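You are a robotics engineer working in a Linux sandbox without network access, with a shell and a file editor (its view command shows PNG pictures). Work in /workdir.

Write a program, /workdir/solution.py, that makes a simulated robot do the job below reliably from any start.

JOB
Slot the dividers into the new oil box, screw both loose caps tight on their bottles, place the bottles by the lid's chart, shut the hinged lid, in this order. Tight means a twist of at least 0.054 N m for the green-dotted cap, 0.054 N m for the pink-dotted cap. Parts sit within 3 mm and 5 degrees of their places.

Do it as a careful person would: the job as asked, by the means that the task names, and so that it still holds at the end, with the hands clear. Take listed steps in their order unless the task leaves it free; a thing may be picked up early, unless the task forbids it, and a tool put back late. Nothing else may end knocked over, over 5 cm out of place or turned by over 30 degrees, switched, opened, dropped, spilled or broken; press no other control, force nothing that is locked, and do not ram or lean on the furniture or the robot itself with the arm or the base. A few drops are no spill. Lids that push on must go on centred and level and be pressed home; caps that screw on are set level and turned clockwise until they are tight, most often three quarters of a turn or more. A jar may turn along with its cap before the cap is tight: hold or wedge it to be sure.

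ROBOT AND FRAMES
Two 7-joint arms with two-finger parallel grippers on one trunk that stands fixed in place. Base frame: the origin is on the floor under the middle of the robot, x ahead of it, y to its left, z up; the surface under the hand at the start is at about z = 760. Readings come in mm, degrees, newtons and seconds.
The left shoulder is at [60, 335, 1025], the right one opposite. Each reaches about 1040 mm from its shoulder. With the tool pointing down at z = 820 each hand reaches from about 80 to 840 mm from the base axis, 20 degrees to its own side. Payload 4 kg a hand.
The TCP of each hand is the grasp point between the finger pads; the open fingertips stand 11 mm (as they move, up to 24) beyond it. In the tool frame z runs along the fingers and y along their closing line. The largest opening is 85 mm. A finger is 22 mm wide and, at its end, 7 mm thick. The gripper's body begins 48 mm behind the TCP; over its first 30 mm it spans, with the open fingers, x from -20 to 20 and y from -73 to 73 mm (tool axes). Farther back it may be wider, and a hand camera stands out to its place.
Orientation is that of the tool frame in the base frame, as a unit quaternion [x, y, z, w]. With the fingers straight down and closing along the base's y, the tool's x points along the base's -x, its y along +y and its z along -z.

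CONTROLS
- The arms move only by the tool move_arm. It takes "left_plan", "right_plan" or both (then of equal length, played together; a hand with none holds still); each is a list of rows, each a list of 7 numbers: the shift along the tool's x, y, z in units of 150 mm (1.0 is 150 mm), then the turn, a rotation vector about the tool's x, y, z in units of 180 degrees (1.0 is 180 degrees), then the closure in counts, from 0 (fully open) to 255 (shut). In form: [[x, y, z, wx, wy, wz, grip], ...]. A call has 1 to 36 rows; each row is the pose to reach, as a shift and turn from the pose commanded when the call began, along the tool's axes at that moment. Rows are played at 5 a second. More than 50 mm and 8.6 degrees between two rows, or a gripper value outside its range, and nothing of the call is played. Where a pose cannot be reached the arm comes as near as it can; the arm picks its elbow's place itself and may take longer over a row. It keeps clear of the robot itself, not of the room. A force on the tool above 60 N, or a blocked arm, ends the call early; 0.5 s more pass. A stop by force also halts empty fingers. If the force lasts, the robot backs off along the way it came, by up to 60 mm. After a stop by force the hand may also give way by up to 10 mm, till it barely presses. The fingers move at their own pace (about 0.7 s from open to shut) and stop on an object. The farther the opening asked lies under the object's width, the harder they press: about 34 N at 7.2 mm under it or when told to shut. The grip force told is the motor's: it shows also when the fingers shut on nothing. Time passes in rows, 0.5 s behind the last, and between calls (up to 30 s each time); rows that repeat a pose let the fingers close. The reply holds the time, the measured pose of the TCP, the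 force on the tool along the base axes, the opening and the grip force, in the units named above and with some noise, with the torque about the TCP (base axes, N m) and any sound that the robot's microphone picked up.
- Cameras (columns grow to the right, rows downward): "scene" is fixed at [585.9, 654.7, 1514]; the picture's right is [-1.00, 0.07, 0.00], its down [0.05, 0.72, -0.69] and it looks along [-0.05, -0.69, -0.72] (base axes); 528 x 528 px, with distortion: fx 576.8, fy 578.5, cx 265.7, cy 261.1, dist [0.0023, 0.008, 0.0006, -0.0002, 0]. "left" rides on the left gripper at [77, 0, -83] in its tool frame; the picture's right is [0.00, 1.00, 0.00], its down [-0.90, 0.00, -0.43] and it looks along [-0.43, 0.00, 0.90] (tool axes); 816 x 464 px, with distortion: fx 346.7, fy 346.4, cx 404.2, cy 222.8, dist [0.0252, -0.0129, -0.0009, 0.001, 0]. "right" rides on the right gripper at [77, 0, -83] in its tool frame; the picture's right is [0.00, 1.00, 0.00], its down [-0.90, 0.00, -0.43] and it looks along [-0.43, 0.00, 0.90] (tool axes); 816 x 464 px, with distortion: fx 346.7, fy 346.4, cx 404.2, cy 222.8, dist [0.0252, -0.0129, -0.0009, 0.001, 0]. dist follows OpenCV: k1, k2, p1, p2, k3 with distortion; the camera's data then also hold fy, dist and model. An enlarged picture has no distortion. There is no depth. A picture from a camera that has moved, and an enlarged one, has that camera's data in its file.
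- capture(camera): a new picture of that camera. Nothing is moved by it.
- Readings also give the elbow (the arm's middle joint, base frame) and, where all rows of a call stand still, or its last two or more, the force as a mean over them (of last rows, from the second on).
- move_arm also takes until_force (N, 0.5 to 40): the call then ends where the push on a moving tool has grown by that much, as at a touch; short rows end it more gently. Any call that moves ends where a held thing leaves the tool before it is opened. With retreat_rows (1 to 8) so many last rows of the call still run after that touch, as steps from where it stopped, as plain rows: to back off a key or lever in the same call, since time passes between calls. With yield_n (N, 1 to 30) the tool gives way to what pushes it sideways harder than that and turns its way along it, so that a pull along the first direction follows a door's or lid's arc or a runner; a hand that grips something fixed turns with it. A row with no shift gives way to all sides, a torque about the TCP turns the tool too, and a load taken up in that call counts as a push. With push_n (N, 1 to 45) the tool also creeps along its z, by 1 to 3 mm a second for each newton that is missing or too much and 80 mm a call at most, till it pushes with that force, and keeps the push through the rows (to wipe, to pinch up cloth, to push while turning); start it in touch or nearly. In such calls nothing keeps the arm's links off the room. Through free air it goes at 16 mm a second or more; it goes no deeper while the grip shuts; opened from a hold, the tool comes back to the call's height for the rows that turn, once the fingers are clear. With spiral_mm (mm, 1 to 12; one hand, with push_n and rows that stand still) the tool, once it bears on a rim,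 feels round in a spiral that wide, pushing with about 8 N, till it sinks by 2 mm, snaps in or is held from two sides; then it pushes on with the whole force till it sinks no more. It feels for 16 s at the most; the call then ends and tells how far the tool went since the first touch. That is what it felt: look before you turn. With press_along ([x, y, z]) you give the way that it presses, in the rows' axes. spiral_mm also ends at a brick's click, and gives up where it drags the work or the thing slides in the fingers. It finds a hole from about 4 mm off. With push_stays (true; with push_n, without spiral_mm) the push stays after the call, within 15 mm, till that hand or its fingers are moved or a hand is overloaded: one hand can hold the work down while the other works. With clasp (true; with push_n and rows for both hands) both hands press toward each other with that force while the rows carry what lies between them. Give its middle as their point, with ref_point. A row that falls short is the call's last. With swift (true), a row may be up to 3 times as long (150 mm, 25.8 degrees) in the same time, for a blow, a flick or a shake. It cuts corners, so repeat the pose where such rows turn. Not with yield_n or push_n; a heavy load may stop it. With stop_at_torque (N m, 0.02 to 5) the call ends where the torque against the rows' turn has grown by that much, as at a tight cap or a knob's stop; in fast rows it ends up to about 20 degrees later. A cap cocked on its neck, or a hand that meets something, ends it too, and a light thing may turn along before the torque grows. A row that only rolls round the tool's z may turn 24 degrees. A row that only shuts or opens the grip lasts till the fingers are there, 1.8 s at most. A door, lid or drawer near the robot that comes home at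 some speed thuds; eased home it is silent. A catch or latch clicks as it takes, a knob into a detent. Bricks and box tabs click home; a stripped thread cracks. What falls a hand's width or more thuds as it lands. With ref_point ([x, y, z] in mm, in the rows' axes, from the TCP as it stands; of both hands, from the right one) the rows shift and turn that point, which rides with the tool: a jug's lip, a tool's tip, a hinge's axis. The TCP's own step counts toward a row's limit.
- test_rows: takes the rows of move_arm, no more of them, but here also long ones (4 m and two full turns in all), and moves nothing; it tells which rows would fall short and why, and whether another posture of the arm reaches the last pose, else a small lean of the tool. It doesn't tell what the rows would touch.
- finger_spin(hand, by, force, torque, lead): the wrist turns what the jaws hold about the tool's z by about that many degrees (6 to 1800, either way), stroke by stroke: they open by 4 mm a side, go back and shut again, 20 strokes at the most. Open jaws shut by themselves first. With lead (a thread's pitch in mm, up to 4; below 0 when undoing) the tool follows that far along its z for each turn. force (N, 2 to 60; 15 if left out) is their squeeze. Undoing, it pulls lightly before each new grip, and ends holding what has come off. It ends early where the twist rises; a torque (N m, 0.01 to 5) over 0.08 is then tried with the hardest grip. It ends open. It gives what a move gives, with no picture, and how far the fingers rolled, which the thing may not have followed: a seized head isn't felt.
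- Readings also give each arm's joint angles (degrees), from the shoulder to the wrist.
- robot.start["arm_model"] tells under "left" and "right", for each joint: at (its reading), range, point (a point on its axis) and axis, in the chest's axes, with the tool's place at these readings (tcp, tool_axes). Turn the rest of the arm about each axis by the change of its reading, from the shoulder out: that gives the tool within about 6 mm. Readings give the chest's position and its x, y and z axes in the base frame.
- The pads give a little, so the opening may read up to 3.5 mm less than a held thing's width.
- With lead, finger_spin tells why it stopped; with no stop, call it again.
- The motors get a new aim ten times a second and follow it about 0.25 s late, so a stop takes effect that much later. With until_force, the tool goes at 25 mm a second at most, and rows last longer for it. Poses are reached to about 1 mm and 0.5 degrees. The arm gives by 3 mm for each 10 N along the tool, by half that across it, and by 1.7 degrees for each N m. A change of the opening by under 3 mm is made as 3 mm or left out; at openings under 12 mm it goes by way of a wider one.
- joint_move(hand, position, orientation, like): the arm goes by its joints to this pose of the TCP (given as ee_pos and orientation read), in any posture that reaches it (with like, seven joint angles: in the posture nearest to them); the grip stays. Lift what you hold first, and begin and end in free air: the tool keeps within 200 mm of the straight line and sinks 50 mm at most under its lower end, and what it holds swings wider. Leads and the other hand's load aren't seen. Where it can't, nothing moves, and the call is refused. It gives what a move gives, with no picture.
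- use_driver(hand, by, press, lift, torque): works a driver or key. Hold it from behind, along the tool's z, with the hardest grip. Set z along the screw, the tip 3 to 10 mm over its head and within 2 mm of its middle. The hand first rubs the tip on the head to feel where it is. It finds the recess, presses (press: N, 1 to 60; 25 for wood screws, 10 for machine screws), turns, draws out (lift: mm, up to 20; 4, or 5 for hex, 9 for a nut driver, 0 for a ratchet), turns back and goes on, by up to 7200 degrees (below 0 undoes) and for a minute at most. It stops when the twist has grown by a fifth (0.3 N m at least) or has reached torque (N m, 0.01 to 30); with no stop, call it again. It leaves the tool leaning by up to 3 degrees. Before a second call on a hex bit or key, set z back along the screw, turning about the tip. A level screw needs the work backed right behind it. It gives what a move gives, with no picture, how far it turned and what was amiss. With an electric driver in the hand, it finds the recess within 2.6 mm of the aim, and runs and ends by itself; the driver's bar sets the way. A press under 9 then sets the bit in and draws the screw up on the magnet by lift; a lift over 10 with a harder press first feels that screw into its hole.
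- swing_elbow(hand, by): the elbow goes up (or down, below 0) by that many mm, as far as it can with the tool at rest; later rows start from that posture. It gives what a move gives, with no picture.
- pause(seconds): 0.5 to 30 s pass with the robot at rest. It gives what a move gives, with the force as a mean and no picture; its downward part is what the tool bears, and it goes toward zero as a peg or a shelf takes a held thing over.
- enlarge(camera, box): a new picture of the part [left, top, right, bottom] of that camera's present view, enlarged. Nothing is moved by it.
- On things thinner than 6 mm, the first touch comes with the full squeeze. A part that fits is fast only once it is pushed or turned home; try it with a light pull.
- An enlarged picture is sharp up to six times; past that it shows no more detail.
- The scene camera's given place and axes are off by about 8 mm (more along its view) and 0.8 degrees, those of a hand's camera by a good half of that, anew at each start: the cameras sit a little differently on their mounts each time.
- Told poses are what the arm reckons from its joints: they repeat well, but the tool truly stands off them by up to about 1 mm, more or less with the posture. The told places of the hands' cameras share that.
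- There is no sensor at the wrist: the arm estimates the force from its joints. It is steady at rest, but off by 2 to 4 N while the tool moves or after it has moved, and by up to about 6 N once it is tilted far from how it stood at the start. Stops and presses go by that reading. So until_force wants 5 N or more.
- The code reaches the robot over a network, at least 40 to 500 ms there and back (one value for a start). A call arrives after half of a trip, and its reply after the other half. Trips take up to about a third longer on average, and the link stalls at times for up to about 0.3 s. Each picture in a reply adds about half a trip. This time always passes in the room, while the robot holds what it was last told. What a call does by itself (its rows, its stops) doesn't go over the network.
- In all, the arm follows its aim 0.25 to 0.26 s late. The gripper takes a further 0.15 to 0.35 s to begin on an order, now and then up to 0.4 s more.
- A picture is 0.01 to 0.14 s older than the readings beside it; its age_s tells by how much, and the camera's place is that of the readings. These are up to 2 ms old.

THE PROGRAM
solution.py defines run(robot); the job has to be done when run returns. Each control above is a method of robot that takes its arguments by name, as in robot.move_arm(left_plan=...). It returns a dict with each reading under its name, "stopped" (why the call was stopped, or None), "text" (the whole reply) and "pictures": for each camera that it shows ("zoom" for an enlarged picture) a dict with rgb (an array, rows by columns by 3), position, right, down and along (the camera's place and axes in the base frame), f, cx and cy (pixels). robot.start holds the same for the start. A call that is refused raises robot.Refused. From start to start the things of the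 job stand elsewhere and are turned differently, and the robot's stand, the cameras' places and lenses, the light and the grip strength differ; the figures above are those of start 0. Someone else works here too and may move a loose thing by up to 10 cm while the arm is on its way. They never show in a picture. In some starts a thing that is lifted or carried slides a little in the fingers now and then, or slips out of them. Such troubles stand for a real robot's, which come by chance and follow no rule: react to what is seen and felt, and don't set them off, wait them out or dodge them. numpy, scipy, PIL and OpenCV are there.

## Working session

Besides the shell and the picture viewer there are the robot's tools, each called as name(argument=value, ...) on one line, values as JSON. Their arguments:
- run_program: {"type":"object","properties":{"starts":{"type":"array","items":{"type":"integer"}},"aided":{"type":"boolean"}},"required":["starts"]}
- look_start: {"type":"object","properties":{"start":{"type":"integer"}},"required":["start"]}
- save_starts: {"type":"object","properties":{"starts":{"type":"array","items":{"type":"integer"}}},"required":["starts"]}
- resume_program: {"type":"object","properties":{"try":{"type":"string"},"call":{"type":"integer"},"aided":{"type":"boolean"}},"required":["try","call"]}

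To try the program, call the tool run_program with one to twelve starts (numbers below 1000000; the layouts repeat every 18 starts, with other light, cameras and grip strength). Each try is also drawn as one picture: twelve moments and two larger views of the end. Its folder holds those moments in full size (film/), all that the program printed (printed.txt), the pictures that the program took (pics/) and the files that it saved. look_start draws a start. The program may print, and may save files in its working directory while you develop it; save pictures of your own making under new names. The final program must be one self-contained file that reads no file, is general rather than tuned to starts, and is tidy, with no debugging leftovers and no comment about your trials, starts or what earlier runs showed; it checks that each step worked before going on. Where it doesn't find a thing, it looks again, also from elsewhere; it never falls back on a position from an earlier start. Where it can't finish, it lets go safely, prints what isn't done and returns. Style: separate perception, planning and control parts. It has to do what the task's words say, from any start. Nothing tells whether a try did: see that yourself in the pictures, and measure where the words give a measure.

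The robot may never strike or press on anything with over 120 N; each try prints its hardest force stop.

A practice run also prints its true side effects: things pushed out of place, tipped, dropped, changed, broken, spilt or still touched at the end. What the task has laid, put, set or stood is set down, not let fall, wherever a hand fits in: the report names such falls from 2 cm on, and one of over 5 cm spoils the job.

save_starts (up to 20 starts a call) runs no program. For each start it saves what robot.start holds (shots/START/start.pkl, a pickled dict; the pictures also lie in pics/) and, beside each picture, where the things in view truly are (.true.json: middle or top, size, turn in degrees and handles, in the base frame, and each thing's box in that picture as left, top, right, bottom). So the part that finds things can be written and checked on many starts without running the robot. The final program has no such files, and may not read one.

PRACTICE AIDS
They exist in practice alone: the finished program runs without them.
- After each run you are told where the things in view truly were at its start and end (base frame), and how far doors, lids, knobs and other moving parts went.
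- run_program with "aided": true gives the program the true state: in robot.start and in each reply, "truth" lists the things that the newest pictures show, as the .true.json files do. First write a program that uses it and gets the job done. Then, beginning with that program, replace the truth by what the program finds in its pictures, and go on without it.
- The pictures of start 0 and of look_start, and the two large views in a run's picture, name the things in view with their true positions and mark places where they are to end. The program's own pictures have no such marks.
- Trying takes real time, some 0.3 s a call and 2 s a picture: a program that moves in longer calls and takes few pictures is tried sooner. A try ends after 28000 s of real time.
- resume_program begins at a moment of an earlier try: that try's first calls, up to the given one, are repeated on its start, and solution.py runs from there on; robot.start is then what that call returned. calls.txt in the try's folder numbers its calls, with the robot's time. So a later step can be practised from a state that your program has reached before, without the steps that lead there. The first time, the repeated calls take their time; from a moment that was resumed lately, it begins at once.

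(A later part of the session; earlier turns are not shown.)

```bash
cd /workdir && cat src/40_control.py; cat dev/spy.py; cat dev/exp_drop.py; cat dev/ed.py; cat sm.sh sd.sh fn.sh
```

```text
# ======================================================================================
# Control
# ======================================================================================

EASY_POSTURE = [0.0, 20.0, 0.0, 80.0, 0.0, 80.0, 0.0]


def closure(opening):
    return float(np.clip(255.0 * (1.0 - opening / 85.0), 0.0, 255.0))


class Arm:
    """One arm. Rows count from the pose last commanded, so that pose is tracked here: each call
    ends a little off it at random, and a small filter averages those readings."""

    def __init__(self, robot, name):
        self.robot, self.name = robot, name
        self.reply, self.camera = robot.start, Camera()
        self.opening = self.width
        self.load = None                # points of the thing held, in the tool frame
        self.origin = None              # the pose in which it can be put back
        self.pose = pose(np.zeros(3), facing(name, self.read("ee_pos")))
        self.resync()

    def read(self, key):
        return np.array(self.reply[f"{self.name}_{key}"], float)

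    @property
    def width(self):
        return float(self.read("gripper_width"))

    def measured(self):
        """The pose as last read."""
        side, pitch, roll = Rotation.from_quat(self.read("orientation")).as_euler("ZYX", degrees=True)
        return pose(self.read("ee_pos"), self.pose[3] + wrap(side - self.pose[3]), -pitch, wrap(roll - 180.0))

    def resync(self):
        self.pose = self.measured()
        self.axes = axes(self.pose)
        self.doubt_shift, self.doubt_turn = 100.0, 10.0

    def look(self, target=None, half=None):
        """A picture from the hand's camera; with a target, enlarged to that far on either side."""
        self.reply = self.robot.pause(seconds=0.5)
        hand_pose = self.measured()
        if target is None:
            picture = self.robot.capture(camera=self.name)["pictures"][self.name]
        else:
            box = zoom_box(self.robot.start["pictures"][self.name], hand_pose, target, half)
            picture = self.robot.enlarge(camera=self.name, box=box)["pictures"]["zoom"]
        return View(self.camera, picture, hand_pose, self.width)

    def rows(self, poses, openings):
        return [[*map(float, (p[:3] - self.pose[:3]) @ self.axes / 150.0),
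                 *map(float, rotation_vector(self.axes.T @ axes(p)) / 180.0),
                 closure(opening)] for p, opening in zip(poses, openings)]

    def send(self, rows, **options):
        self.reply = self.robot.move_arm(**{f"{self.name}_plan": rows}, **options)

    def play(self, poses, openings, **options):
        """One call of move_arm. Tells whether the last pose was reached."""
        self.send(self.rows(poses, openings), **options)
        start, goal = self.pose, poses[-1]
        self.opening = openings[-1]
        self.pose = (start + goal) / 2
        found = self.measured()
        miss, twist = found[:3] - goal[:3], rotation_vector(axes(found) @ axes(goal).T)
        if self.reply["stopped"] or "push_n" in options or norm(miss) > 4.0 or norm(twist) > 2.5:
            self.resync()
            return False
        self.pose, self.axes = goal.copy(), axes(goal)
        self.doubt_shift += np.radians(norm(goal[:3] - start[:3])) ** 2 * self.doubt_turn + 0.002
        gain = self.doubt_shift / (self.doubt_shift + 0.16)
        self.pose[:3] += gain * miss
        self.doubt_shift *= 1.0 - gain
        if norm(goal[3:] - start[3:]) > 1.0:
            gain = self.doubt_turn / (self.doubt_turn + 0.09)
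            self.axes = rotation(gain * twist) @ self.axes
            self.doubt_turn = self.doubt_turn * (1.0 - gain) + 0.001
        return True

    def follow(self, goals, opening=None, shift=45.0, turn=8.0, **options):
        """Goes through the poses, as far as it gets. Tells whether the last one was reached."""
        poses = [p for a, b in zip([self.pose, *goals], goals) for p in between(a, b, shift, turn)]
        opening = self.opening if opening is None else opening
        while poses:
            poses, count = between(self.pose, poses[0], 49.0, 8.4) + poses[1:], 1
            while count < min(36, len(poses)) and np.abs(poses[count] - self.pose)[3:].sum() < 175.0:
                count += 1
            arrived = self.play(poses[:count], [opening] * count, **options)
            poses = poses[count:]
            if self.load is not None and self.width < 1.0:
                self.load = None
                raise Setback("the thing slipped out of the fingers")
            if self.reply["stopped"]:
                return False
        return arrived

    def move(self, goals, opening=None, **options):
        """Like follow, in free air: the last pose has to be reached."""
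        for _ in range(3):
            if self.follow(goals, opening, **options):
                return
            if self.reply["stopped"]:
                raise Setback(self.reply["stopped"])
            goals = goals[-1:]
        raise OutOfReach("a pose is out of reach")

    def lower(self, goal, force=6.0, step=5.0):
        """Goes slowly until it touches or arrives. Tells how far above the goal it ended."""
        self.follow([goal], shift=step, until_force=force)
        return self.read("ee_pos")[2] - goal[2]

    def press(self, force):
        """Pushes along the tool with that force. Tells at what height it came to rest."""
        self.send([[0.0] * 6 + [closure(self.opening)]] * 5, push_n=force)
        self.resync()
        return self.pose[2]

    def feel_height(self, point, side, lean, force):
        """Presses with shut fingers on the point. Tells how far above it they came to rest."""
        touch = pose(point + pad_reach(lean) * UP - 18.0 * np.sin(np.radians(lean)) * heading(side), side, lean)
        self.move([raised(touch, 14.0)], 0.0)
        height = self.lower(raised(touch, -8.0), force, 3.0) - 8.0
        self.rise(30.0)
        return height

    def rise(self, height):
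        """Straight up from where the hand is, whatever it was told last."""
        self.resync()
        self.move([raised(self.pose, height)])

    def roll(self, degrees, step, **options):
        """Turns the tool about its own axis; clockwise, seen from behind, is positive."""
        turns = np.linspace(0.0, degrees, int(np.ceil(abs(degrees) / step)) + 1)[1:]
        self.send([[0.0] * 5 + [float(turn) / 180.0, closure(self.opening)] for turn in turns], **options)
        self.pose[3] -= degrees * (0.5 if self.reply["stopped"] else 1.0)
        self.resync()

    def jaws(self, opening):
        self.opening = opening
        self.send([[0.0] * 6 + [closure(opening)]])

    def grasp(self, points, *widths):
        """Shuts on a thing of one of those widths, which then rides with the tool."""
        self.jaws(0.0)
        if not any(max(1.0, width - 3.5) < self.width < width + 1.5 for width in widths):
            raise Setback(f"the jaws closed to {self.width:.1f} mm on a thing {widths[0]:.0f} mm wide")
        self.origin = self.measured()
        self.load = in_tool(self.origin, points)

    def held(self):
        """Where the points of the thing held are now."""
        return from_tool(self.measured(), self.load)

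    def take_over(self, other, width):
        """Shuts on the thing that the other hand holds, which then lets go."""
        self.grasp(other.held(), width)
        self.origin = raised(self.origin, MAT_Z - self.held()[:, 2].min())
        other.release(20.0)

    def release(self, extra):
        self.load = None
        self.jaws(self.width + extra)

    def can_follow(self, goals):
        poses = [p for a, b in zip([self.pose, *goals], goals) for p in between(a, b, 200.0, 30.0)]
        reply = self.robot.test_rows(**{f"{self.name}_plan": self.rows(poses[:36], [self.opening] * 36)})
        return not reply.get(f"{self.name} hand would fall short")

    def travel(self, world, goal, opening=None, without=None):
        """Goes to the pose over whatever stands in the way; with a load, closely and slowly."""
        self.raise_elbow()
        shape, margin, step = hand_shape(max(self.width, opening or 0.0)), 10.0, 45.0
        if self.load is not None:
            shape, margin, step = np.vstack([shape, self.load]), 8.0, 15.0
        self.move(route(self.name, Obstacles(world, without), shape, self.pose, goal, margin), opening, shift=step)

    def raise_elbow(self):
        """Turning the wrist lets the elbow drift down and out; this brings it back up."""
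        sunk = SHOULDER[self.name][2] + wrist_and_elbow(self.name, self.pose)[1][2] - self.read("elbow")[2]
        if sunk > 25.0:
            self.reply = self.robot.swing_elbow(hand=self.name, by=float(sunk))

    @property
    def twisted(self):
        """Whether the shoulder or the wrist has flipped over."""
        joints = self.read("joint angles")
        return bool(abs(joints[0]) > 100.0 or abs(joints[2]) > 100.0 or abs(joints[4]) > 90.0 or joints[5] < 10.0)

    def swing_to(self, goal):
        """Goes to a pose in free air by its joints, ending in an easy posture."""
        self.reply = self.robot.joint_move(hand=self.name, position=goal[:3].tolist(), like=EASY_POSTURE,
                                           orientation=Rotation.from_matrix(axes(goal)).as_quat().tolist())
        self.pose = goal
        self.resync()

    def spin(self, degrees, torque, lead):
        """Turns a cap until the twist reaches that torque. Tells whether it did."""
        self.reply = self.robot.finger_spin(hand=self.name, by=degrees, force=25.0, torque=torque, lead=lead)
        self.opening = self.width
        self.resync()
        return "rose to the torque" in (self.reply["stopped"] or "")



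import pickle, sys, time, traceback
class Spy:
    def __init__(s,robot):
        s.r=robot; s.start=robot.start; s.Refused=robot.Refused; s.truth=robot.start.get('truth'); s.prev=None; s.shots=[]; s.t=0; s.n=0
    def __getattr__(s,name):
        f=getattr(s.r,name)
        def call(**kw):
            s.n+=1; r=f(**kw)
            if r.get('truth'): s.truth=r['truth']
            h='left' if 'left_plan' in kw or kw.get('hand')=='left' else 'right'
            extra=[l for l in r['text'].split('\n') if not l.startswith(('left','right','time_s','chest'))]
            opts={k:v for k,v in kw.items() if 'plan' not in k}
            if name=='pause': s.t=r['time_s']; return r
            if name=='test_rows': print('  test',h,r['text'][:200])
            elif h+'_ee_pos' in r:
                s.t=r['time_s']
                e=Rotation.from_quat(r[h+'_orientation']).as_euler('ZYX',degrees=True)
                print(' ',h[0],s.n,name[:4],len(kw.get(h+'_plan',[])),opts or '',r[h+'_ee_pos'],'%.0f %.0f %.0f'%(e[0],-e[1],wrap(e[2]-180)),'F',r[h+'_force'],'w',r[h+'_gripper_width'],round(r[h+'_finger_force']),'J',np.round(r[h+'_joint angles']).astype(int).tolist(),'t',r['time_s'],extra or '')
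            if s.truth and h+'_ee_pos' in r and name!='test_rows':
                wd=r[h+'_gripper_width']; Rm=Rotation.from_quat(r[h+'_orientation']).as_matrix(); pp=np.array(r[h+'_ee_pos'])
                if 1<wd<27 and r[h+'_finger_force']>10:
                    c=[t for t in s.truth if 'yaw' in t and (('divider' in t['name'])==(wd<5))]
                    t=min(c,key=lambda t:norm(np.array(t['centre'])-pp-Rm[:,2]*(27 if wd<5 else 30))) if c else None
                    if t: print('      H'+'ELD',h[0],t['name'],((np.array(t['centre'])-pp)@Rm).round(1).tolist(),'tilt',t['tilt'])
            if s.truth:
                now={}
                for t in s.truth:
                    k=t['name']
                    while k in now: k+='+'
                    now[k]=(t['centre'],t.get('yaw',t.get('now')),t.get('tilt'))
                if s.prev:
                        p=s.prev.get(k)
                        if p is None or norm(np.array(v[0])-p[0])>1.5 or abs(wrap(v[1]-p[1]))>3 or abs((v[2] or 0)-(p[2] or 0))>1.5:
                            print('      TRUE',k,*v); s.prev[k]=v
                else: s.prev=now
            return r
        return call
def _fmt(x):
    if isinstance(x,Item): return '%s#%s%s%s'%(x.kind,x.number,x.base.round(1).tolist(),'' if x.upright else ' ax%.0f'%azimuth(x.axis) if x.lying else ' INV')
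    if isinstance(x,Divider): return 'div%.0f%s@%.1f r%.0f'%(x.length,x.middle.round(1).tolist(),x.yaw,x.roll)
    if isinstance(x,Box): return 'box%s@%.2f'%(x.centre.round(1).tolist(),x.yaw)
    if isinstance(x,Mat): return 'mat%s%s@%.1f'%(x.centre.round(1).tolist(),x.half.round(1).tolist(),x.yaw)
    if isinstance(x,Arm): return x.name
    if isinstance(x,(list,tuple)): return '['+' '.join(map(_fmt,x))+']'
    if isinstance(x,(float,np.ndarray)): return str(np.round(np.asarray(x,float),2).tolist())
    return '' if isinstance(x,(View,Mosaic,World)) else str(x)
_look=Arm.look
def look(self,target=None,half=None):
    v=_look(self,target,half); p=dict(v.picture); p['rgb']=cv2.imencode('.png',p['rgb'])[1]
    fs=[f.name for f in traceback.extract_stack() if f.name not in('<listcomp>','look','w')]
    spy=self.robot; spy.shots.append(dict(tag=fs[-1],hand=self.name,pic=p,truth=spy.truth,pose=self.measured(),width=self.width,target=target,t=spy.t,mount=self.camera.mount.copy(),grey=self.camera.grey.copy(),box=JOB[0].world.box and (JOB[0].world.box.centre,JOB[0].world.box.yaw),mat=JOB[0].world.mat and vars(JOB[0].world.mat)))
    print('  shot',len(spy.shots)-1,fs[-1]); return v
Arm.look=look
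def _trace_method(cls,name,before=True,after=None):
    f=getattr(cls,name)
    def w(self,*a,**k):
        if before: print('==',name,*map(_fmt,a))
        r=f(self,*a,**k)
        if after: print('=>',name,after(self,a,r))
        return r
    setattr(cls,name,w)
for _n in ('insert','screw_on','tighten','stand_up','move_fallen','run_down','set_aside','put_in_cell','swing_lid','let_go','turn_over','lay_flat','turn_on_edge'):
    if hasattr(Job,_n): _trace_method(Job,_n)
_trace_method(Job,'calibrate',False,lambda s,a,r:_fmt([a[0],len(r),a[0].camera.mount,a[0].camera.grey,s.world.box]))
_trace_method(Job,'look_closely',False,lambda s,a,r:_fmt(a[1]))
_trace_method(Job,'off_centre',False,lambda s,a,r:_fmt([(b.base-s.world.box.cell(b.number))[:2].round(1) for b in sorted(a[1],key=lambda b:b.number)]))
_trace_method(Arm,'feel_height',False,lambda s,a,r:_fmt(r))
def _trace_fn(name,show=lambda a,r:_fmt(r)):
    f=globals()[name]
    def w(*a,**k):
        t=time.process_time(); r=f(*a,**k); print('=>',name,show(a,r),'%.1fs'%(time.process_time()-t)); return r
    globals()[name]=w
for _n in ('locate_box','fit_box','find_mat','read_chart','find_dividers','fit_divider','end_offset'): _trace_fn(_n)
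_trace_fn('find_items',lambda a,r:len(r))
_trace_fn('name_items',lambda a,r:_fmt(sorted(a[0],key=lambda i:(i.kind,i.number or 0))))
JOB=[]
_init=Job.__init__
def _new(self,robot): _init(self,robot); JOB.append(self)
Job.__init__=_new
_run=run
def run(robot):
    spy=Spy(robot); t=time.process_time()
    try: (globals().get('experiment') or _run)(spy)
    except Exception: traceback.print_exc(file=sys.stdout)
    pickle.dump(spy.shots,open('shots.pkl','wb'))
    print(' '*3100); print('END t',spy.t,'cpu %.0f'%(time.process_time()-t))

DROP=dict(p=dict(divider=0.,cap=.6,bottle=.35),left=None,rng=None,n=0,most=7)
_pick=Job.pick_up
def pick_up(self,arm,grasp,shape,*widths,**k):
    kind='divider' if arm is self.right else 'cap' if np.ptp(shape,axis=0).max()<35 else 'bottle'
    if DROP['rng'] is None: DROP['rng']=np.random.default_rng(int(abs(self.robot.start['right_ee_pos'][0]*10))+1)
    DROP['left']=None
    if DROP['rng'].random()<DROP['p'][kind] and DROP['n']<DROP['most']: DROP['next']=DROP['rng'].uniform(25,135)
    else: DROP['next']=None
    return _pick(self,arm,grasp,shape,*widths,**k)
Job.pick_up=pick_up
_grasp=Arm.grasp
def grasp(self,*a):
    _grasp(self,*a); DROP['left']=DROP.get('next'); DROP['path']=DROP.pop('next',None); DROP['arm']=self
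Arm.grasp=grasp
_play=Arm.play
def play(self,poses,openings,**o):
    if self.load is None or DROP['left'] is None or DROP['arm'] is not self or o: return _play(self,poses,openings,**o)
    s=np.cumsum([norm((b-a)[:3]) for a,b in zip([self.pose,*poses],poses)])
    if s[-1]<DROP['left']: DROP['left']-=s[-1]; return _play(self,poses,openings)
    k=int(np.searchsorted(s,DROP['left'])); poses=list(poses[:k+3]); DROP['left']=None; DROP['n']+=1
    before={t['name']:t for t in self.robot.truth}; self.load=None; wd=self.width
    _play(self,poses,[0. if i<k else wd+9. for i in range(len(poses))]); self.robot.pause(seconds=1.); self.jaws(0.)
    b=JOB[0].world.box.centre
    print('## drop %.0f'%DROP['path'],[(t['name'][:9],(np.array(t['centre'])-[*b,769]).round().tolist(),t['tilt']) for t in self.robot.truth if 'tilt' in t and t['name'] in before and 'divider' not in t['name'] and norm(np.array(t['centre'])-before[t['name']]['centre'])>4])
    raise Setback('slipped (on purpose)')
Arm.play=play
def sub(p,old,new):
    s=open(p).read(); assert s.count(old)==1,(p,old,s.count(old)); open(p,'w').write(s.replace(old,new))
def cut(p,a,b,new):
    s=open(p).read(); i=s.index(a); j=s.index(b,i) if b else len(s); open(p,'w').write(s[:i]+new+s[j:])
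H,PE,PL,C,J=['/workdir/src/%s.py'%n for n in('00_head','20_perception','30_planning','40_control','50_job')]
#!/bin/bash
for d in runs/$1*/; do echo "## $d $(tail -1 $d/printed.txt)"; grep -n "^## \|Setback\|^== [^l]\|== lay\|Not done\|Trace\|Error" $d/printed.txt | grep -v "on purpose" | sed -e '/## drop/!s/\[.*//' -e 's/== //' -e 's/ left//; s/ right//' -e 's/put_in_cell bottle/P/; s/insert div/D/; s/stand_up/up/; s/; the commanded.*//; s/bottle#/b/; s/\.0//g' | awk -F: '{n=$1; $1=""; if ($0~/Setback|Not done|Trace|Error|## /) printf "\n   !%s%s ->", n, substr($0,1,150); else printf "%s", $0} END{print ""}' | head -${2:-24}; done
#!/bin/bash
for d in runs/$1*; do echo $d; grep -n '^##\|^== [^l]\|^== lay\|Setback\|find_dividers.* r[-1-9]\|Trace\|Error' $d/printed.txt | sed -e 's/div1[0-9]*\[[^]]*\]@[-0-9.]* r0/./g' -e 's/; the commanded.*//'| cut -c1-190 | uniq | head -${2:-30}; done
f () 
{ 
    sed -n "$2p" runs/$1/printed.txt | sed -e 's/; the commanded pose.*//' -e 's/stopped in //' -e 's/the force on the tool changed by as much as was asked/TOUCH/' -e "s/{'until_force': \([0-9]*\).0}/u\1/" -e 's/ J \[[^]]*\]//' | cut -c1-${3:-170};
    echo
}
```

```bash
cd /workdir && sed -n 1,400p src/20_perception.py
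```

```text
# ======================================================================================
# Perception
# ======================================================================================

class Camera:
    """A hand's camera: how it really sits on its mount, and how the grey mat looks to it."""

    def __init__(self):
        self.mount = np.zeros(6)        # shift and turn off its told pose, in the tool's axes
        self.grey = np.full(3, 110.0)


class View:
    """One picture. Its colours count in units of the mat's; where the fingers show it has none."""

    def __init__(self, camera, picture, hand_pose, opening):
        self.camera, self.picture, self.tcp, self.tool = camera, picture, hand_pose[:3], axes(hand_pose)
        self.rgb = picture["rgb"].astype(np.float32)
        finger = finger_shape(opening)
        for part, mirror in product((finger[:70], finger[70:105], finger[105:]), (1.0, -1.0)):
            pixels = self.project(self.tcp + part * [1.0, mirror, 1.0] @ self.tool.T)
            cv2.fillConvexPoly(self.rgb, cv2.convexHull(np.clip(pixels, -3e3, 3e3).astype(np.int32)), (np.nan,) * 3)

    @property
    def position(self):
        return self.tcp + self.tool @ (CAMERA_AT + self.camera.mount[:3])

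    @property
    def turn(self):
        return rotation(self.tool @ self.camera.mount[3:])

    def project(self, points):
        picture = self.picture
        local = (points - self.position) @ (self.turn @ np.c_[picture["right"], picture["down"], picture["along"]])
        x, y = np.clip(np.moveaxis(local[..., :2] / np.maximum(local[..., 2:], 1.0), -1, 0), -1.6, 1.6)
        if "dist" in picture:
            k1, k2, p1, p2, k3 = picture["dist"]
            r2 = np.minimum(x * x + y * y, 2.5)
            swell = 1.0 + r2 * (k1 + r2 * (k2 + r2 * k3)) + 2 * (p1 * y + p2 * x)
            x, y = x * swell + p2 * r2, y * swell + p1 * r2
        return np.stack([picture["cx"] + picture["f"] * x, picture["cy"] + picture.get("fy", picture["f"]) * y], -1)

    def colours(self, points):
        """The colours seen at a list or a table of points; NaN where they are out of sight."""
        pixels = self.project(points).astype(np.float32)
        seen = cv2.remap(self.rgb, pixels.reshape(-1, *pixels.shape[-2:]), None, cv2.INTER_LINEAR,
                         borderMode=cv2.BORDER_CONSTANT, borderValue=(np.nan,) * 3)
        return seen.reshape(points.shape) / self.camera.grey.astype(np.float32)


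def zoom_box(sample, hand_pose, target, half):
    """The part of a hand camera's picture, like the sample, that shows the target."""
    size, ray = np.array(sample["rgb"].shape[1::-1]), in_tool(hand_pose, target) - CAMERA_AT
    right, down = np.array([0.0, 1.0, 0.0]), np.cross(CAMERA_ALONG, [0.0, 1.0, 0.0])
    scale = sample["f"] / (ray @ CAMERA_ALONG)
    reach = size * np.clip(scale * half / size[0], 1.0 / 12.0, 0.5)
    middle = np.clip([sample["cx"] + scale * ray @ right, sample["cy"] + scale * ray @ down], reach, size - reach)
    return [int(edge) for edge in np.r_[middle - reach, middle + reach]]


class Mosaic:
    """Several pictures from one place, the sharpest first."""

    def __init__(self, views):
        self.views, self.position = views, views[0].position

    def colours(self, points):
        seen = self.views[0].colours(points)
        for view in self.views[1:]:
            if np.isnan(seen).any():
                seen = np.where(np.isnan(seen), view.colours(points), seen)
        return seen


class Sheet:
    """A level grid of points, to which pictures are rectified."""

    def __init__(self, low, high, step):
        self.step = step
        self.xy = np.stack(np.meshgrid(*(np.arange(a, b, step) for a, b in zip(low, high)), indexing="ij"), -1)

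    def at(self, height):
        return np.dstack([self.xy, np.full(self.xy.shape[:2], height)])

    def offsets(self, reach):
        """The points of a filter's window, from its middle."""
        ticks = self.step * np.arange(-(reach // self.step), reach // self.step + 1)
        return np.stack(np.meshgrid(ticks, ticks, indexing="ij"), -1)

    def ring(self, inner, outer):
        radius = norm(self.offsets(outer))
        return ((inner <= radius) & (radius <= outer)).astype(np.uint8)

    def least(self, image, inner, outer):
        """The least value on a ring round each point, thin gaps aside."""
        return cv2.erode(cv2.dilate(np.nan_to_num(image, nan=-9.0), np.ones((3, 3), np.uint8)), self.ring(inner, outer))

    def patches(self, mask):
        """The rectangle round each patch of the mask: middle, length, width and direction."""
        for outline in cv2.findContours(mask.astype(np.uint8), cv2.RETR_EXTERNAL, cv2.CHAIN_APPROX_SIMPLE)[0]:
            middle, sides, angle = cv2.minAreaRect(self.xy[outline[:, 0, 1], outline[:, 0, 0]].astype(np.float32))
            yield np.array(middle), max(sides), min(sides), angle + 90.0 * (sides[1] > sides[0])


def mean_over(image, window):
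    """The mean in a window round each point, of the part that is in sight."""
    seen = np.isfinite(image)
    total, share = (cv2.filter2D(layer.astype(np.float32), -1, (window / window.sum()).astype(np.float32),
                                 borderType=cv2.BORDER_CONSTANT) for layer in (np.where(seen, image, 0.0), seen))
    return np.where(share > 0.6, total / np.maximum(share, 0.6), np.nan)


def ramp(value, low, high):
    return np.clip((value - low) / (high - low), 0.0, 1.0)


def warmth(colours):
    return colours[..., 0] - colours[..., 2]


def whiteness(colours):
    return np.minimum(np.minimum(colours[..., 0], colours[..., 1]), colours[..., 2])


def greyness(colours):
    """Zero on white, grey and black, and the lower the stronger a colour is."""
    return whiteness(colours) + whiteness(-colours)


def saturation(colours):
    return greyness(colours) / (whiteness(-colours) - 0.05)


def paleness(colours):
    """Like whiteness, but lower on light colours."""
    return np.maximum(whiteness(colours) + 0.5 * greyness(colours), 0.0)


def amber(colours):
    """Near 1 on the dark brown glass of the bottles."""
    red, green, _ = np.moveaxis(colours + 0.03, -1, 0)
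    return ramp(red / green, 1.15, 1.4) * ramp(-red, -1.2, -0.85)


def tint(colour):
    """A colour as a point that moves little when the light gets brighter or dimmer."""
    level = colour.mean(axis=-1, keepdims=True) + 0.15
    return np.concatenate([colour / level, 0.35 * np.log(level)], axis=-1)


def likeness(colours, colour):
    return np.nan_to_num(np.exp(-(norm(tint(colours) - tint(colour)) / 0.35) ** 2))


def woodiness(colours):
    """Near 1 on pale wood; near 0 on the mat, on white things and on strong colours."""
    red, green, blue = np.moveaxis(colours + 0.03, -1, 0)
    return ramp(red / (blue + 0.08), 1.12, 1.3) * ramp(blue / red, 0.25, 0.33) * ramp(green / red, 0.61, 0.68)


DOT_FEATURES = (lambda colours: -whiteness(colours), lambda colours: -greyness(colours))


# ---- fitting shapes to edges -----------------------------------------------------------

@dataclass
class Edges:
    """Points on the edges of a shape, with the edges' directions and the way out of the shape."""
    points: np.ndarray
    along: np.ndarray
    outward: np.ndarray

    def __add__(self, other):
        return Edges(*(np.vstack(pair) for pair in zip(vars(self).values(), vars(other).values())))

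    def only(self, chosen):
        return Edges(*(part[chosen] for part in vars(self).values()))


def straight_edge(start, end, outward, step):
    points = np.linspace(start, end, max(2, int(norm(end - start) / step)))
    return Edges(points, np.tile(unit(end - start), (len(points), 1)), np.tile(outward, (len(points), 1)))


def round_edge(middle, first, second, radius, angles):
    outward = np.cos(angles)[:, None] * first + np.sin(angles)[:, None] * second
    return Edges(middle + radius * outward, np.cross(np.cross(first, second), outward), outward)


def across_sight(edges, eye):
    """For each edge point, the way out of the shape as it is seen from there."""
    across = unit(np.cross(edges.along, edges.points - eye))
    return across * np.where(np.sum(across * edges.outward, axis=1) < 0, -1.0, 1.0)[:, None]


def best_match(views, shapes, outline, features, reach, step, share=75):
    """Of the shapes, each shifted by up to `reach`, the one whose outline stands out the most.

    Gives that shape, its shift, and the fall of a feature that `share` percent of the outline show.
    """
    shifts, best = lattice((-reach, -reach, 0.0), (reach, reach, 0.0), step), (-np.inf,)
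    gaps = np.array([-1.0, 1.0])[:, None, None, None, None] * np.array([0.5, 0.8 + 0.5 * step])[:, None, None, None]
    for shape in shapes:
        falls = []
        for view in views:
            edges = outline(shape, view.position)
            inside, outside = view.colours(edges.points + shifts[:, None] + gaps * across_sight(edges, view.position))
            falls.append(np.max([feature(inside) - feature(outside) for feature in features], axis=0))
        falls = np.concatenate(falls, axis=2)
        seen = np.isfinite(falls).all(axis=0)
        scores = np.nansum(np.clip(falls, -0.3, 0.8), axis=(0, 2)) / np.maximum(seen.sum(axis=1), 0.5 * seen.shape[1])
        k = scores.argmax()
        if scores[k] > best[0]:
            clear = np.percentile(falls[:, k, seen[k]].max(axis=0), 100 - share) if seen[k].mean() > 0.4 else 0.0
            best = (scores[k], shape, shifts[k], clear)
    return best[1:]


def trace(view, edges, feature, reach):
    """Where near each edge point the feature falls most steeply on the way out.

    Gives how far out that is, the size of the fall, and the normal of the plane of sight there.
    """
    rays, across = edges.points - view.position, across_sight(edges, view.position)
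    pixel = np.median(norm(rays)) / view.picture["f"]
    blur = max(0.9 * pixel, 0.25)
    offsets = np.arange(-reach - 3 * blur, reach + 3.5 * blur, blur / 2)
    line = edges.points[:, None] + offsets[:, None] * across[:, None]
    profiles = np.mean([feature(view.colours(line + aside * edges.along[:, None])) for aside in (-0.6, 0.0, 0.6)], axis=0)
    falls = np.nan_to_num(-5.0 * gaussian_filter1d(profiles, 2.0, axis=1, order=1, truncate=3.0))[:, 5:-5]
    peak = 1 + np.argmax(falls[:, 1:-1], axis=1)
    before, fall, after = (falls[np.arange(len(peak)), peak + k] for k in (-1, 0, 1))
    found = offsets[5 + peak] + blur / 2 * np.clip((after - before) / np.maximum(4 * fall - 2 * (before + after), 1e-6), -1, 1)
    fall = np.where((fall >= before) & (fall >= after), fall, 0.0)
    return found, fall, unit(np.cross(edges.along, rays + found[:, None] * across))


def settle(misses, guess, slack, scale):
    """The numbers, within about `slack` of the guess, that make the misses least, outliers aside."""
    def costs(change):
        miss = misses(guess + change * slack) / scale
        return np.r_[np.sign(miss) * np.sqrt(np.log1p(miss ** 2)), change]
    return guess + least_squares(costs, np.zeros(len(guess)), max_nfev=12).x * slack


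# ---- the box, the mat and the chart ----------------------------------------------------

def spot_box(view):
    """The rough place of the open box: a wooden rim with none outside it on three sides."""
    sheet = Sheet((250.0, -450.0), (900.0, 450.0), 2.0)
    wood = woodiness(view.colours(sheet.at(RIM_Z)))
    best = (0.45, None)
    for yaw in np.arange(-60.0, 61.0, 4.0):
        local = sheet.offsets(110.0) @ rotation(yaw * UP)[:2, :2]
        beyond = np.abs(local) - BOX_HALF
        out = beyond.max(axis=-1)
        sides = [(beyond[..., 0] == out) & (local[..., 0] < 0)] + [
            (beyond[..., 1] == out) & (s * local[..., 1] > 0) for s in (1, -1)]
        score = np.nan_to_num(np.min([mean_over(wood, side & (np.abs(out + 8.0) < 7.0))
                                      - mean_over(wood, side & (np.abs(out - 8.0) < 7.0)) for side in sides], axis=0))
        if score.max() > best[0]:
            best = (score.max(), Box(sheet.xy.reshape(-1, 2)[score.argmax()], yaw))
    return best[1]


def commonest_grey(view):
    """The usual colour of what is dull on the table; that is roughly the mat's."""
    colours = view.colours(lattice((350, -400, MAT_Z), (750, 400, MAT_Z), 8.0)) * view.camera.grey
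    dull = colours[(colours[:, 2] > 0.75 * colours[:, 0]) & (colours[:, 1] > 40.0)]
    return np.median(dull, axis=0) if len(dull) else view.camera.grey


def grey_of_mat(view, box):
    """The mat's colour in front of the box and to its right, as the camera gives it."""
    points = np.vstack([lattice((-120, -60, MAT_Z), (-85, 60, MAT_Z), 5.0), lattice((-60, -130, MAT_Z), (60, -95, MAT_Z), 5.0)])
    return np.nanmedian(view.colours(box.place(points)), axis=0) * view.camera.grey


def rim_edges(inner):
    """The outer or the inner edges of the rim in the box's frame, the hinge and the grooves left out."""
    half, edges = BOX_HALF - WALL * inner, []
    for axis, end in ((0, -1), (1, 1), (1, -1), (0, 1))[:3 + inner]:
        normal, along = np.eye(3)[axis] * end, np.eye(3)[1 - axis]
        middle, span = normal * half[axis] + RIM_Z * UP, along * (half[1 - axis] - 3.0)
        edge = straight_edge(middle - span, middle + span, normal * (-1 if inner else 1), 3.5)
        edges.append(edge.only(np.abs(np.abs(edge.points @ along) - CELL_PITCH[1 - axis] / 2) > 6.0 * inner))
    return sum(edges[1:], edges[0])


def fit_box(views, box, calibrate=False):
    """The box fitted to its rim in these views, or None. Can find the camera's mount as well."""
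    camera = views[0].camera
    numbers = np.r_[box.centre, box.yaw, camera.mount]
    slack = np.r_[30.0, 30.0, 10.0, np.repeat([3.0, 0.4], 3)][:9 if calibrate else 3]
    for reach in (11.0, 5.0, 2.0, 1.2):
        sightings = []
        for view, inner in product(views, (False, True)[:1 + (reach < 3.0)]):
            rim = rim_edges(inner)
            edges = Edges(box.place(rim.points), rim.along @ box.axes.T, rim.outward @ box.axes.T)
            over_mat = np.sum((view.position - edges.points) * edges.outward, axis=1, keepdims=True) < 0.0
            feature = whiteness if inner else lambda colours: warmth(colours) + over_mat * whiteness(colours)
            _, fall, normals = trace(view, edges, feature, reach)
            good = fall > (0.08 if inner else 0.17)
            sightings.append((view, rim.only(good), normals[good] @ view.turn))

        def misses(trial):
            camera.mount = np.r_[trial, numbers[len(trial):]][3:]
            there = Box(trial[:2], trial[2])
            return np.concatenate([np.sum((there.place(rim.points) - view.position) * (normals @ view.turn.T), axis=1)
                                   for view, rim, normals in sightings])

        numbers[:len(slack)] = settle(misses, numbers[:len(slack)], slack, reach / 3.0)
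        box = Box(numbers[:2].copy(), numbers[2])
    close = np.abs(misses(numbers)) < 0.8
    support = np.abs(np.vstack([rim.outward for _, rim, _ in sightings])[close, :2]).sum(axis=0)
    return box if np.all(support > 33 * len(views)) else None


def locate_box(view, guess):
    """The box where it was, or else wherever it now stands in the picture; or None."""
    box = fit_box([view], guess)
    if box is None:
        guess = spot_box(view)
        box = guess and fit_box([view], guess)
    return box


def find_mat(views, box):
    """The grey mat that the box stands on, or None."""
    sheet = Sheet(box.centre - 450.0, box.centre + 450.0, 2.0)
    seen = np.array([view.colours(sheet.at(MAT_Z)) for view in views])
    grey = np.any((saturation(seen) < 0.17) & (np.abs(whiteness(seen) - 0.9) < 0.4), axis=0)
    grey &= ~np.any((warmth(seen) > 0.9) & (woodiness(seen) < 0.2) & (saturation(seen) > 0.7), axis=0)
    grey = cv2.morphologyEx(grey.astype(np.uint8), cv2.MORPH_OPEN, sheet.ring(0.0, 10.0))
    for middle, length, width, yaw in sorted(sheet.patches(grey), key=lambda patch: -patch[1] * patch[2]):
        mat = Mat(middle, np.array([length, width]) / 2 - 0.5, yaw)
        if mat.margin(box.point(0.0, 0.0, MAT_Z)) > BOX_HALF.min():
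            return mat
    return None


def read_chart(view, box):
    """The colours of the chart's nine dots, by row and column of the box, or None."""
    turns = np.linspace(0.0, 2 * np.pi, 12, endpoint=False)
    places = list(product(CHART_ROWS, CHART_PITCH * np.array([-1.0, 0.0, 1.0])))

    def dots(angle, radius):
        return [round_edge(box.lid_point(angle, *place, CHART_DEPTH), *box.lid_axes(angle).T[:2], radius, turns)
                for place in places]

    angle, shift, contrast = best_match(
        [view], LID_OPEN + np.arange(-8.0, 8.5), lambda a, _: sum(dots(a, CHART_DOT)[1:], dots(a, CHART_DOT)[0]),
        DOT_FEATURES, 4.0, 1.0)
    colours = np.array([np.median(view.colours(dot.points + shift), axis=0) for dot in dots(angle, 0.55 * CHART_DOT)])
    return colours if contrast > 0.2 and np.isfinite(colours).all() else None


# ---- the dividers ----------------------------------------------------------------------

def divider_outline(divider, eye):
    """The edges of a divider against the mat; of a standing one, its holder may hide the middle."""
    frame, half, edges = divider.axes, divider.half, []
    local = (eye - divider.middle) @ frame
    for axis, *signs in product(range(3), (-1.0, 1.0), (-1.0, 1.0)):
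        corner, along = np.insert(signs, axis, 0.0), np.eye(3)[axis] * (half[axis] - 0.8)
        if np.sum(corner * local > half) == 1:
            edges.append(straight_edge(*(divider.middle + frame @ (corner * half + s * along) for s in (-1.0, 1.0)),
                                       frame @ corner, (3.0, 1.0 if divider.roll else 0.3, 2.0)[axis]))
    edges = sum(edges[1:], edges[0])
    return edges if divider.roll else edges.only(np.abs((edges.points - divider.middle) @ frame[:, 0]) > HOLDER_HALF[0] + 5.0)


def fit_divider(views, guesses, reach, swing=4.0):
    """The divider that fits the pictures best near one of the guesses, or None."""
    for step in (1.0, 0.3):
        turns = np.arange(-swing, swing + 0.1, 2.0 * step)
        divider, shift, contrast = best_match(views, [replace(guess, yaw=guess.yaw + turn) for guess in guesses for turn in turns],
                                              divider_outline, [woodiness], reach, step, 55)
        guesses, reach, swing = [replace(divider, middle=divider.middle + shift)], 1.5, 1.2
    return guesses[0] if contrast > 0.3 else None


def with_notches_read(views, divider):
    """The lying divider, rolled the way that its notches tell."""
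    pitch = CELL_PITCH[int(divider.length == SHORT)]
    lines = np.array([[[end * pitch / 2 + slack, 0.0, depth] for depth in range(4, 14)] for end in (-1, 1) for slack in range(-3, 4)])
    darkest = [np.nansum([view.colours(divider.middle + lines * [1, 1, side] @ divider.axes.T)[..., 0].mean(axis=1).reshape(2, -1).min(axis=1)
                          for view in views]) for side in (1.0, -1.0)]
    return divider if (darkest[0] < darkest[1]) == (divider.length == LONG) else replace(divider, roll=-divider.roll)


class WoodMap:
    """What one view shows on the mat's plane: 1 for wood not yet accounted for, -1 for no wood."""

    def __init__(self, view, world):
        self.eye, self.low = view.position, world.box.centre - 380.0
        points = Sheet(self.low, self.low + 760.0, 1.0).at(MAT_Z)
        wood = np.nan_to_num(2.0 * woodiness(view.colours(points)) - 1.0)
        self.weights = np.where(world.mat.margin(points) > 3.0, wood, np.minimum(wood, 0.0)).astype(np.float32)
```

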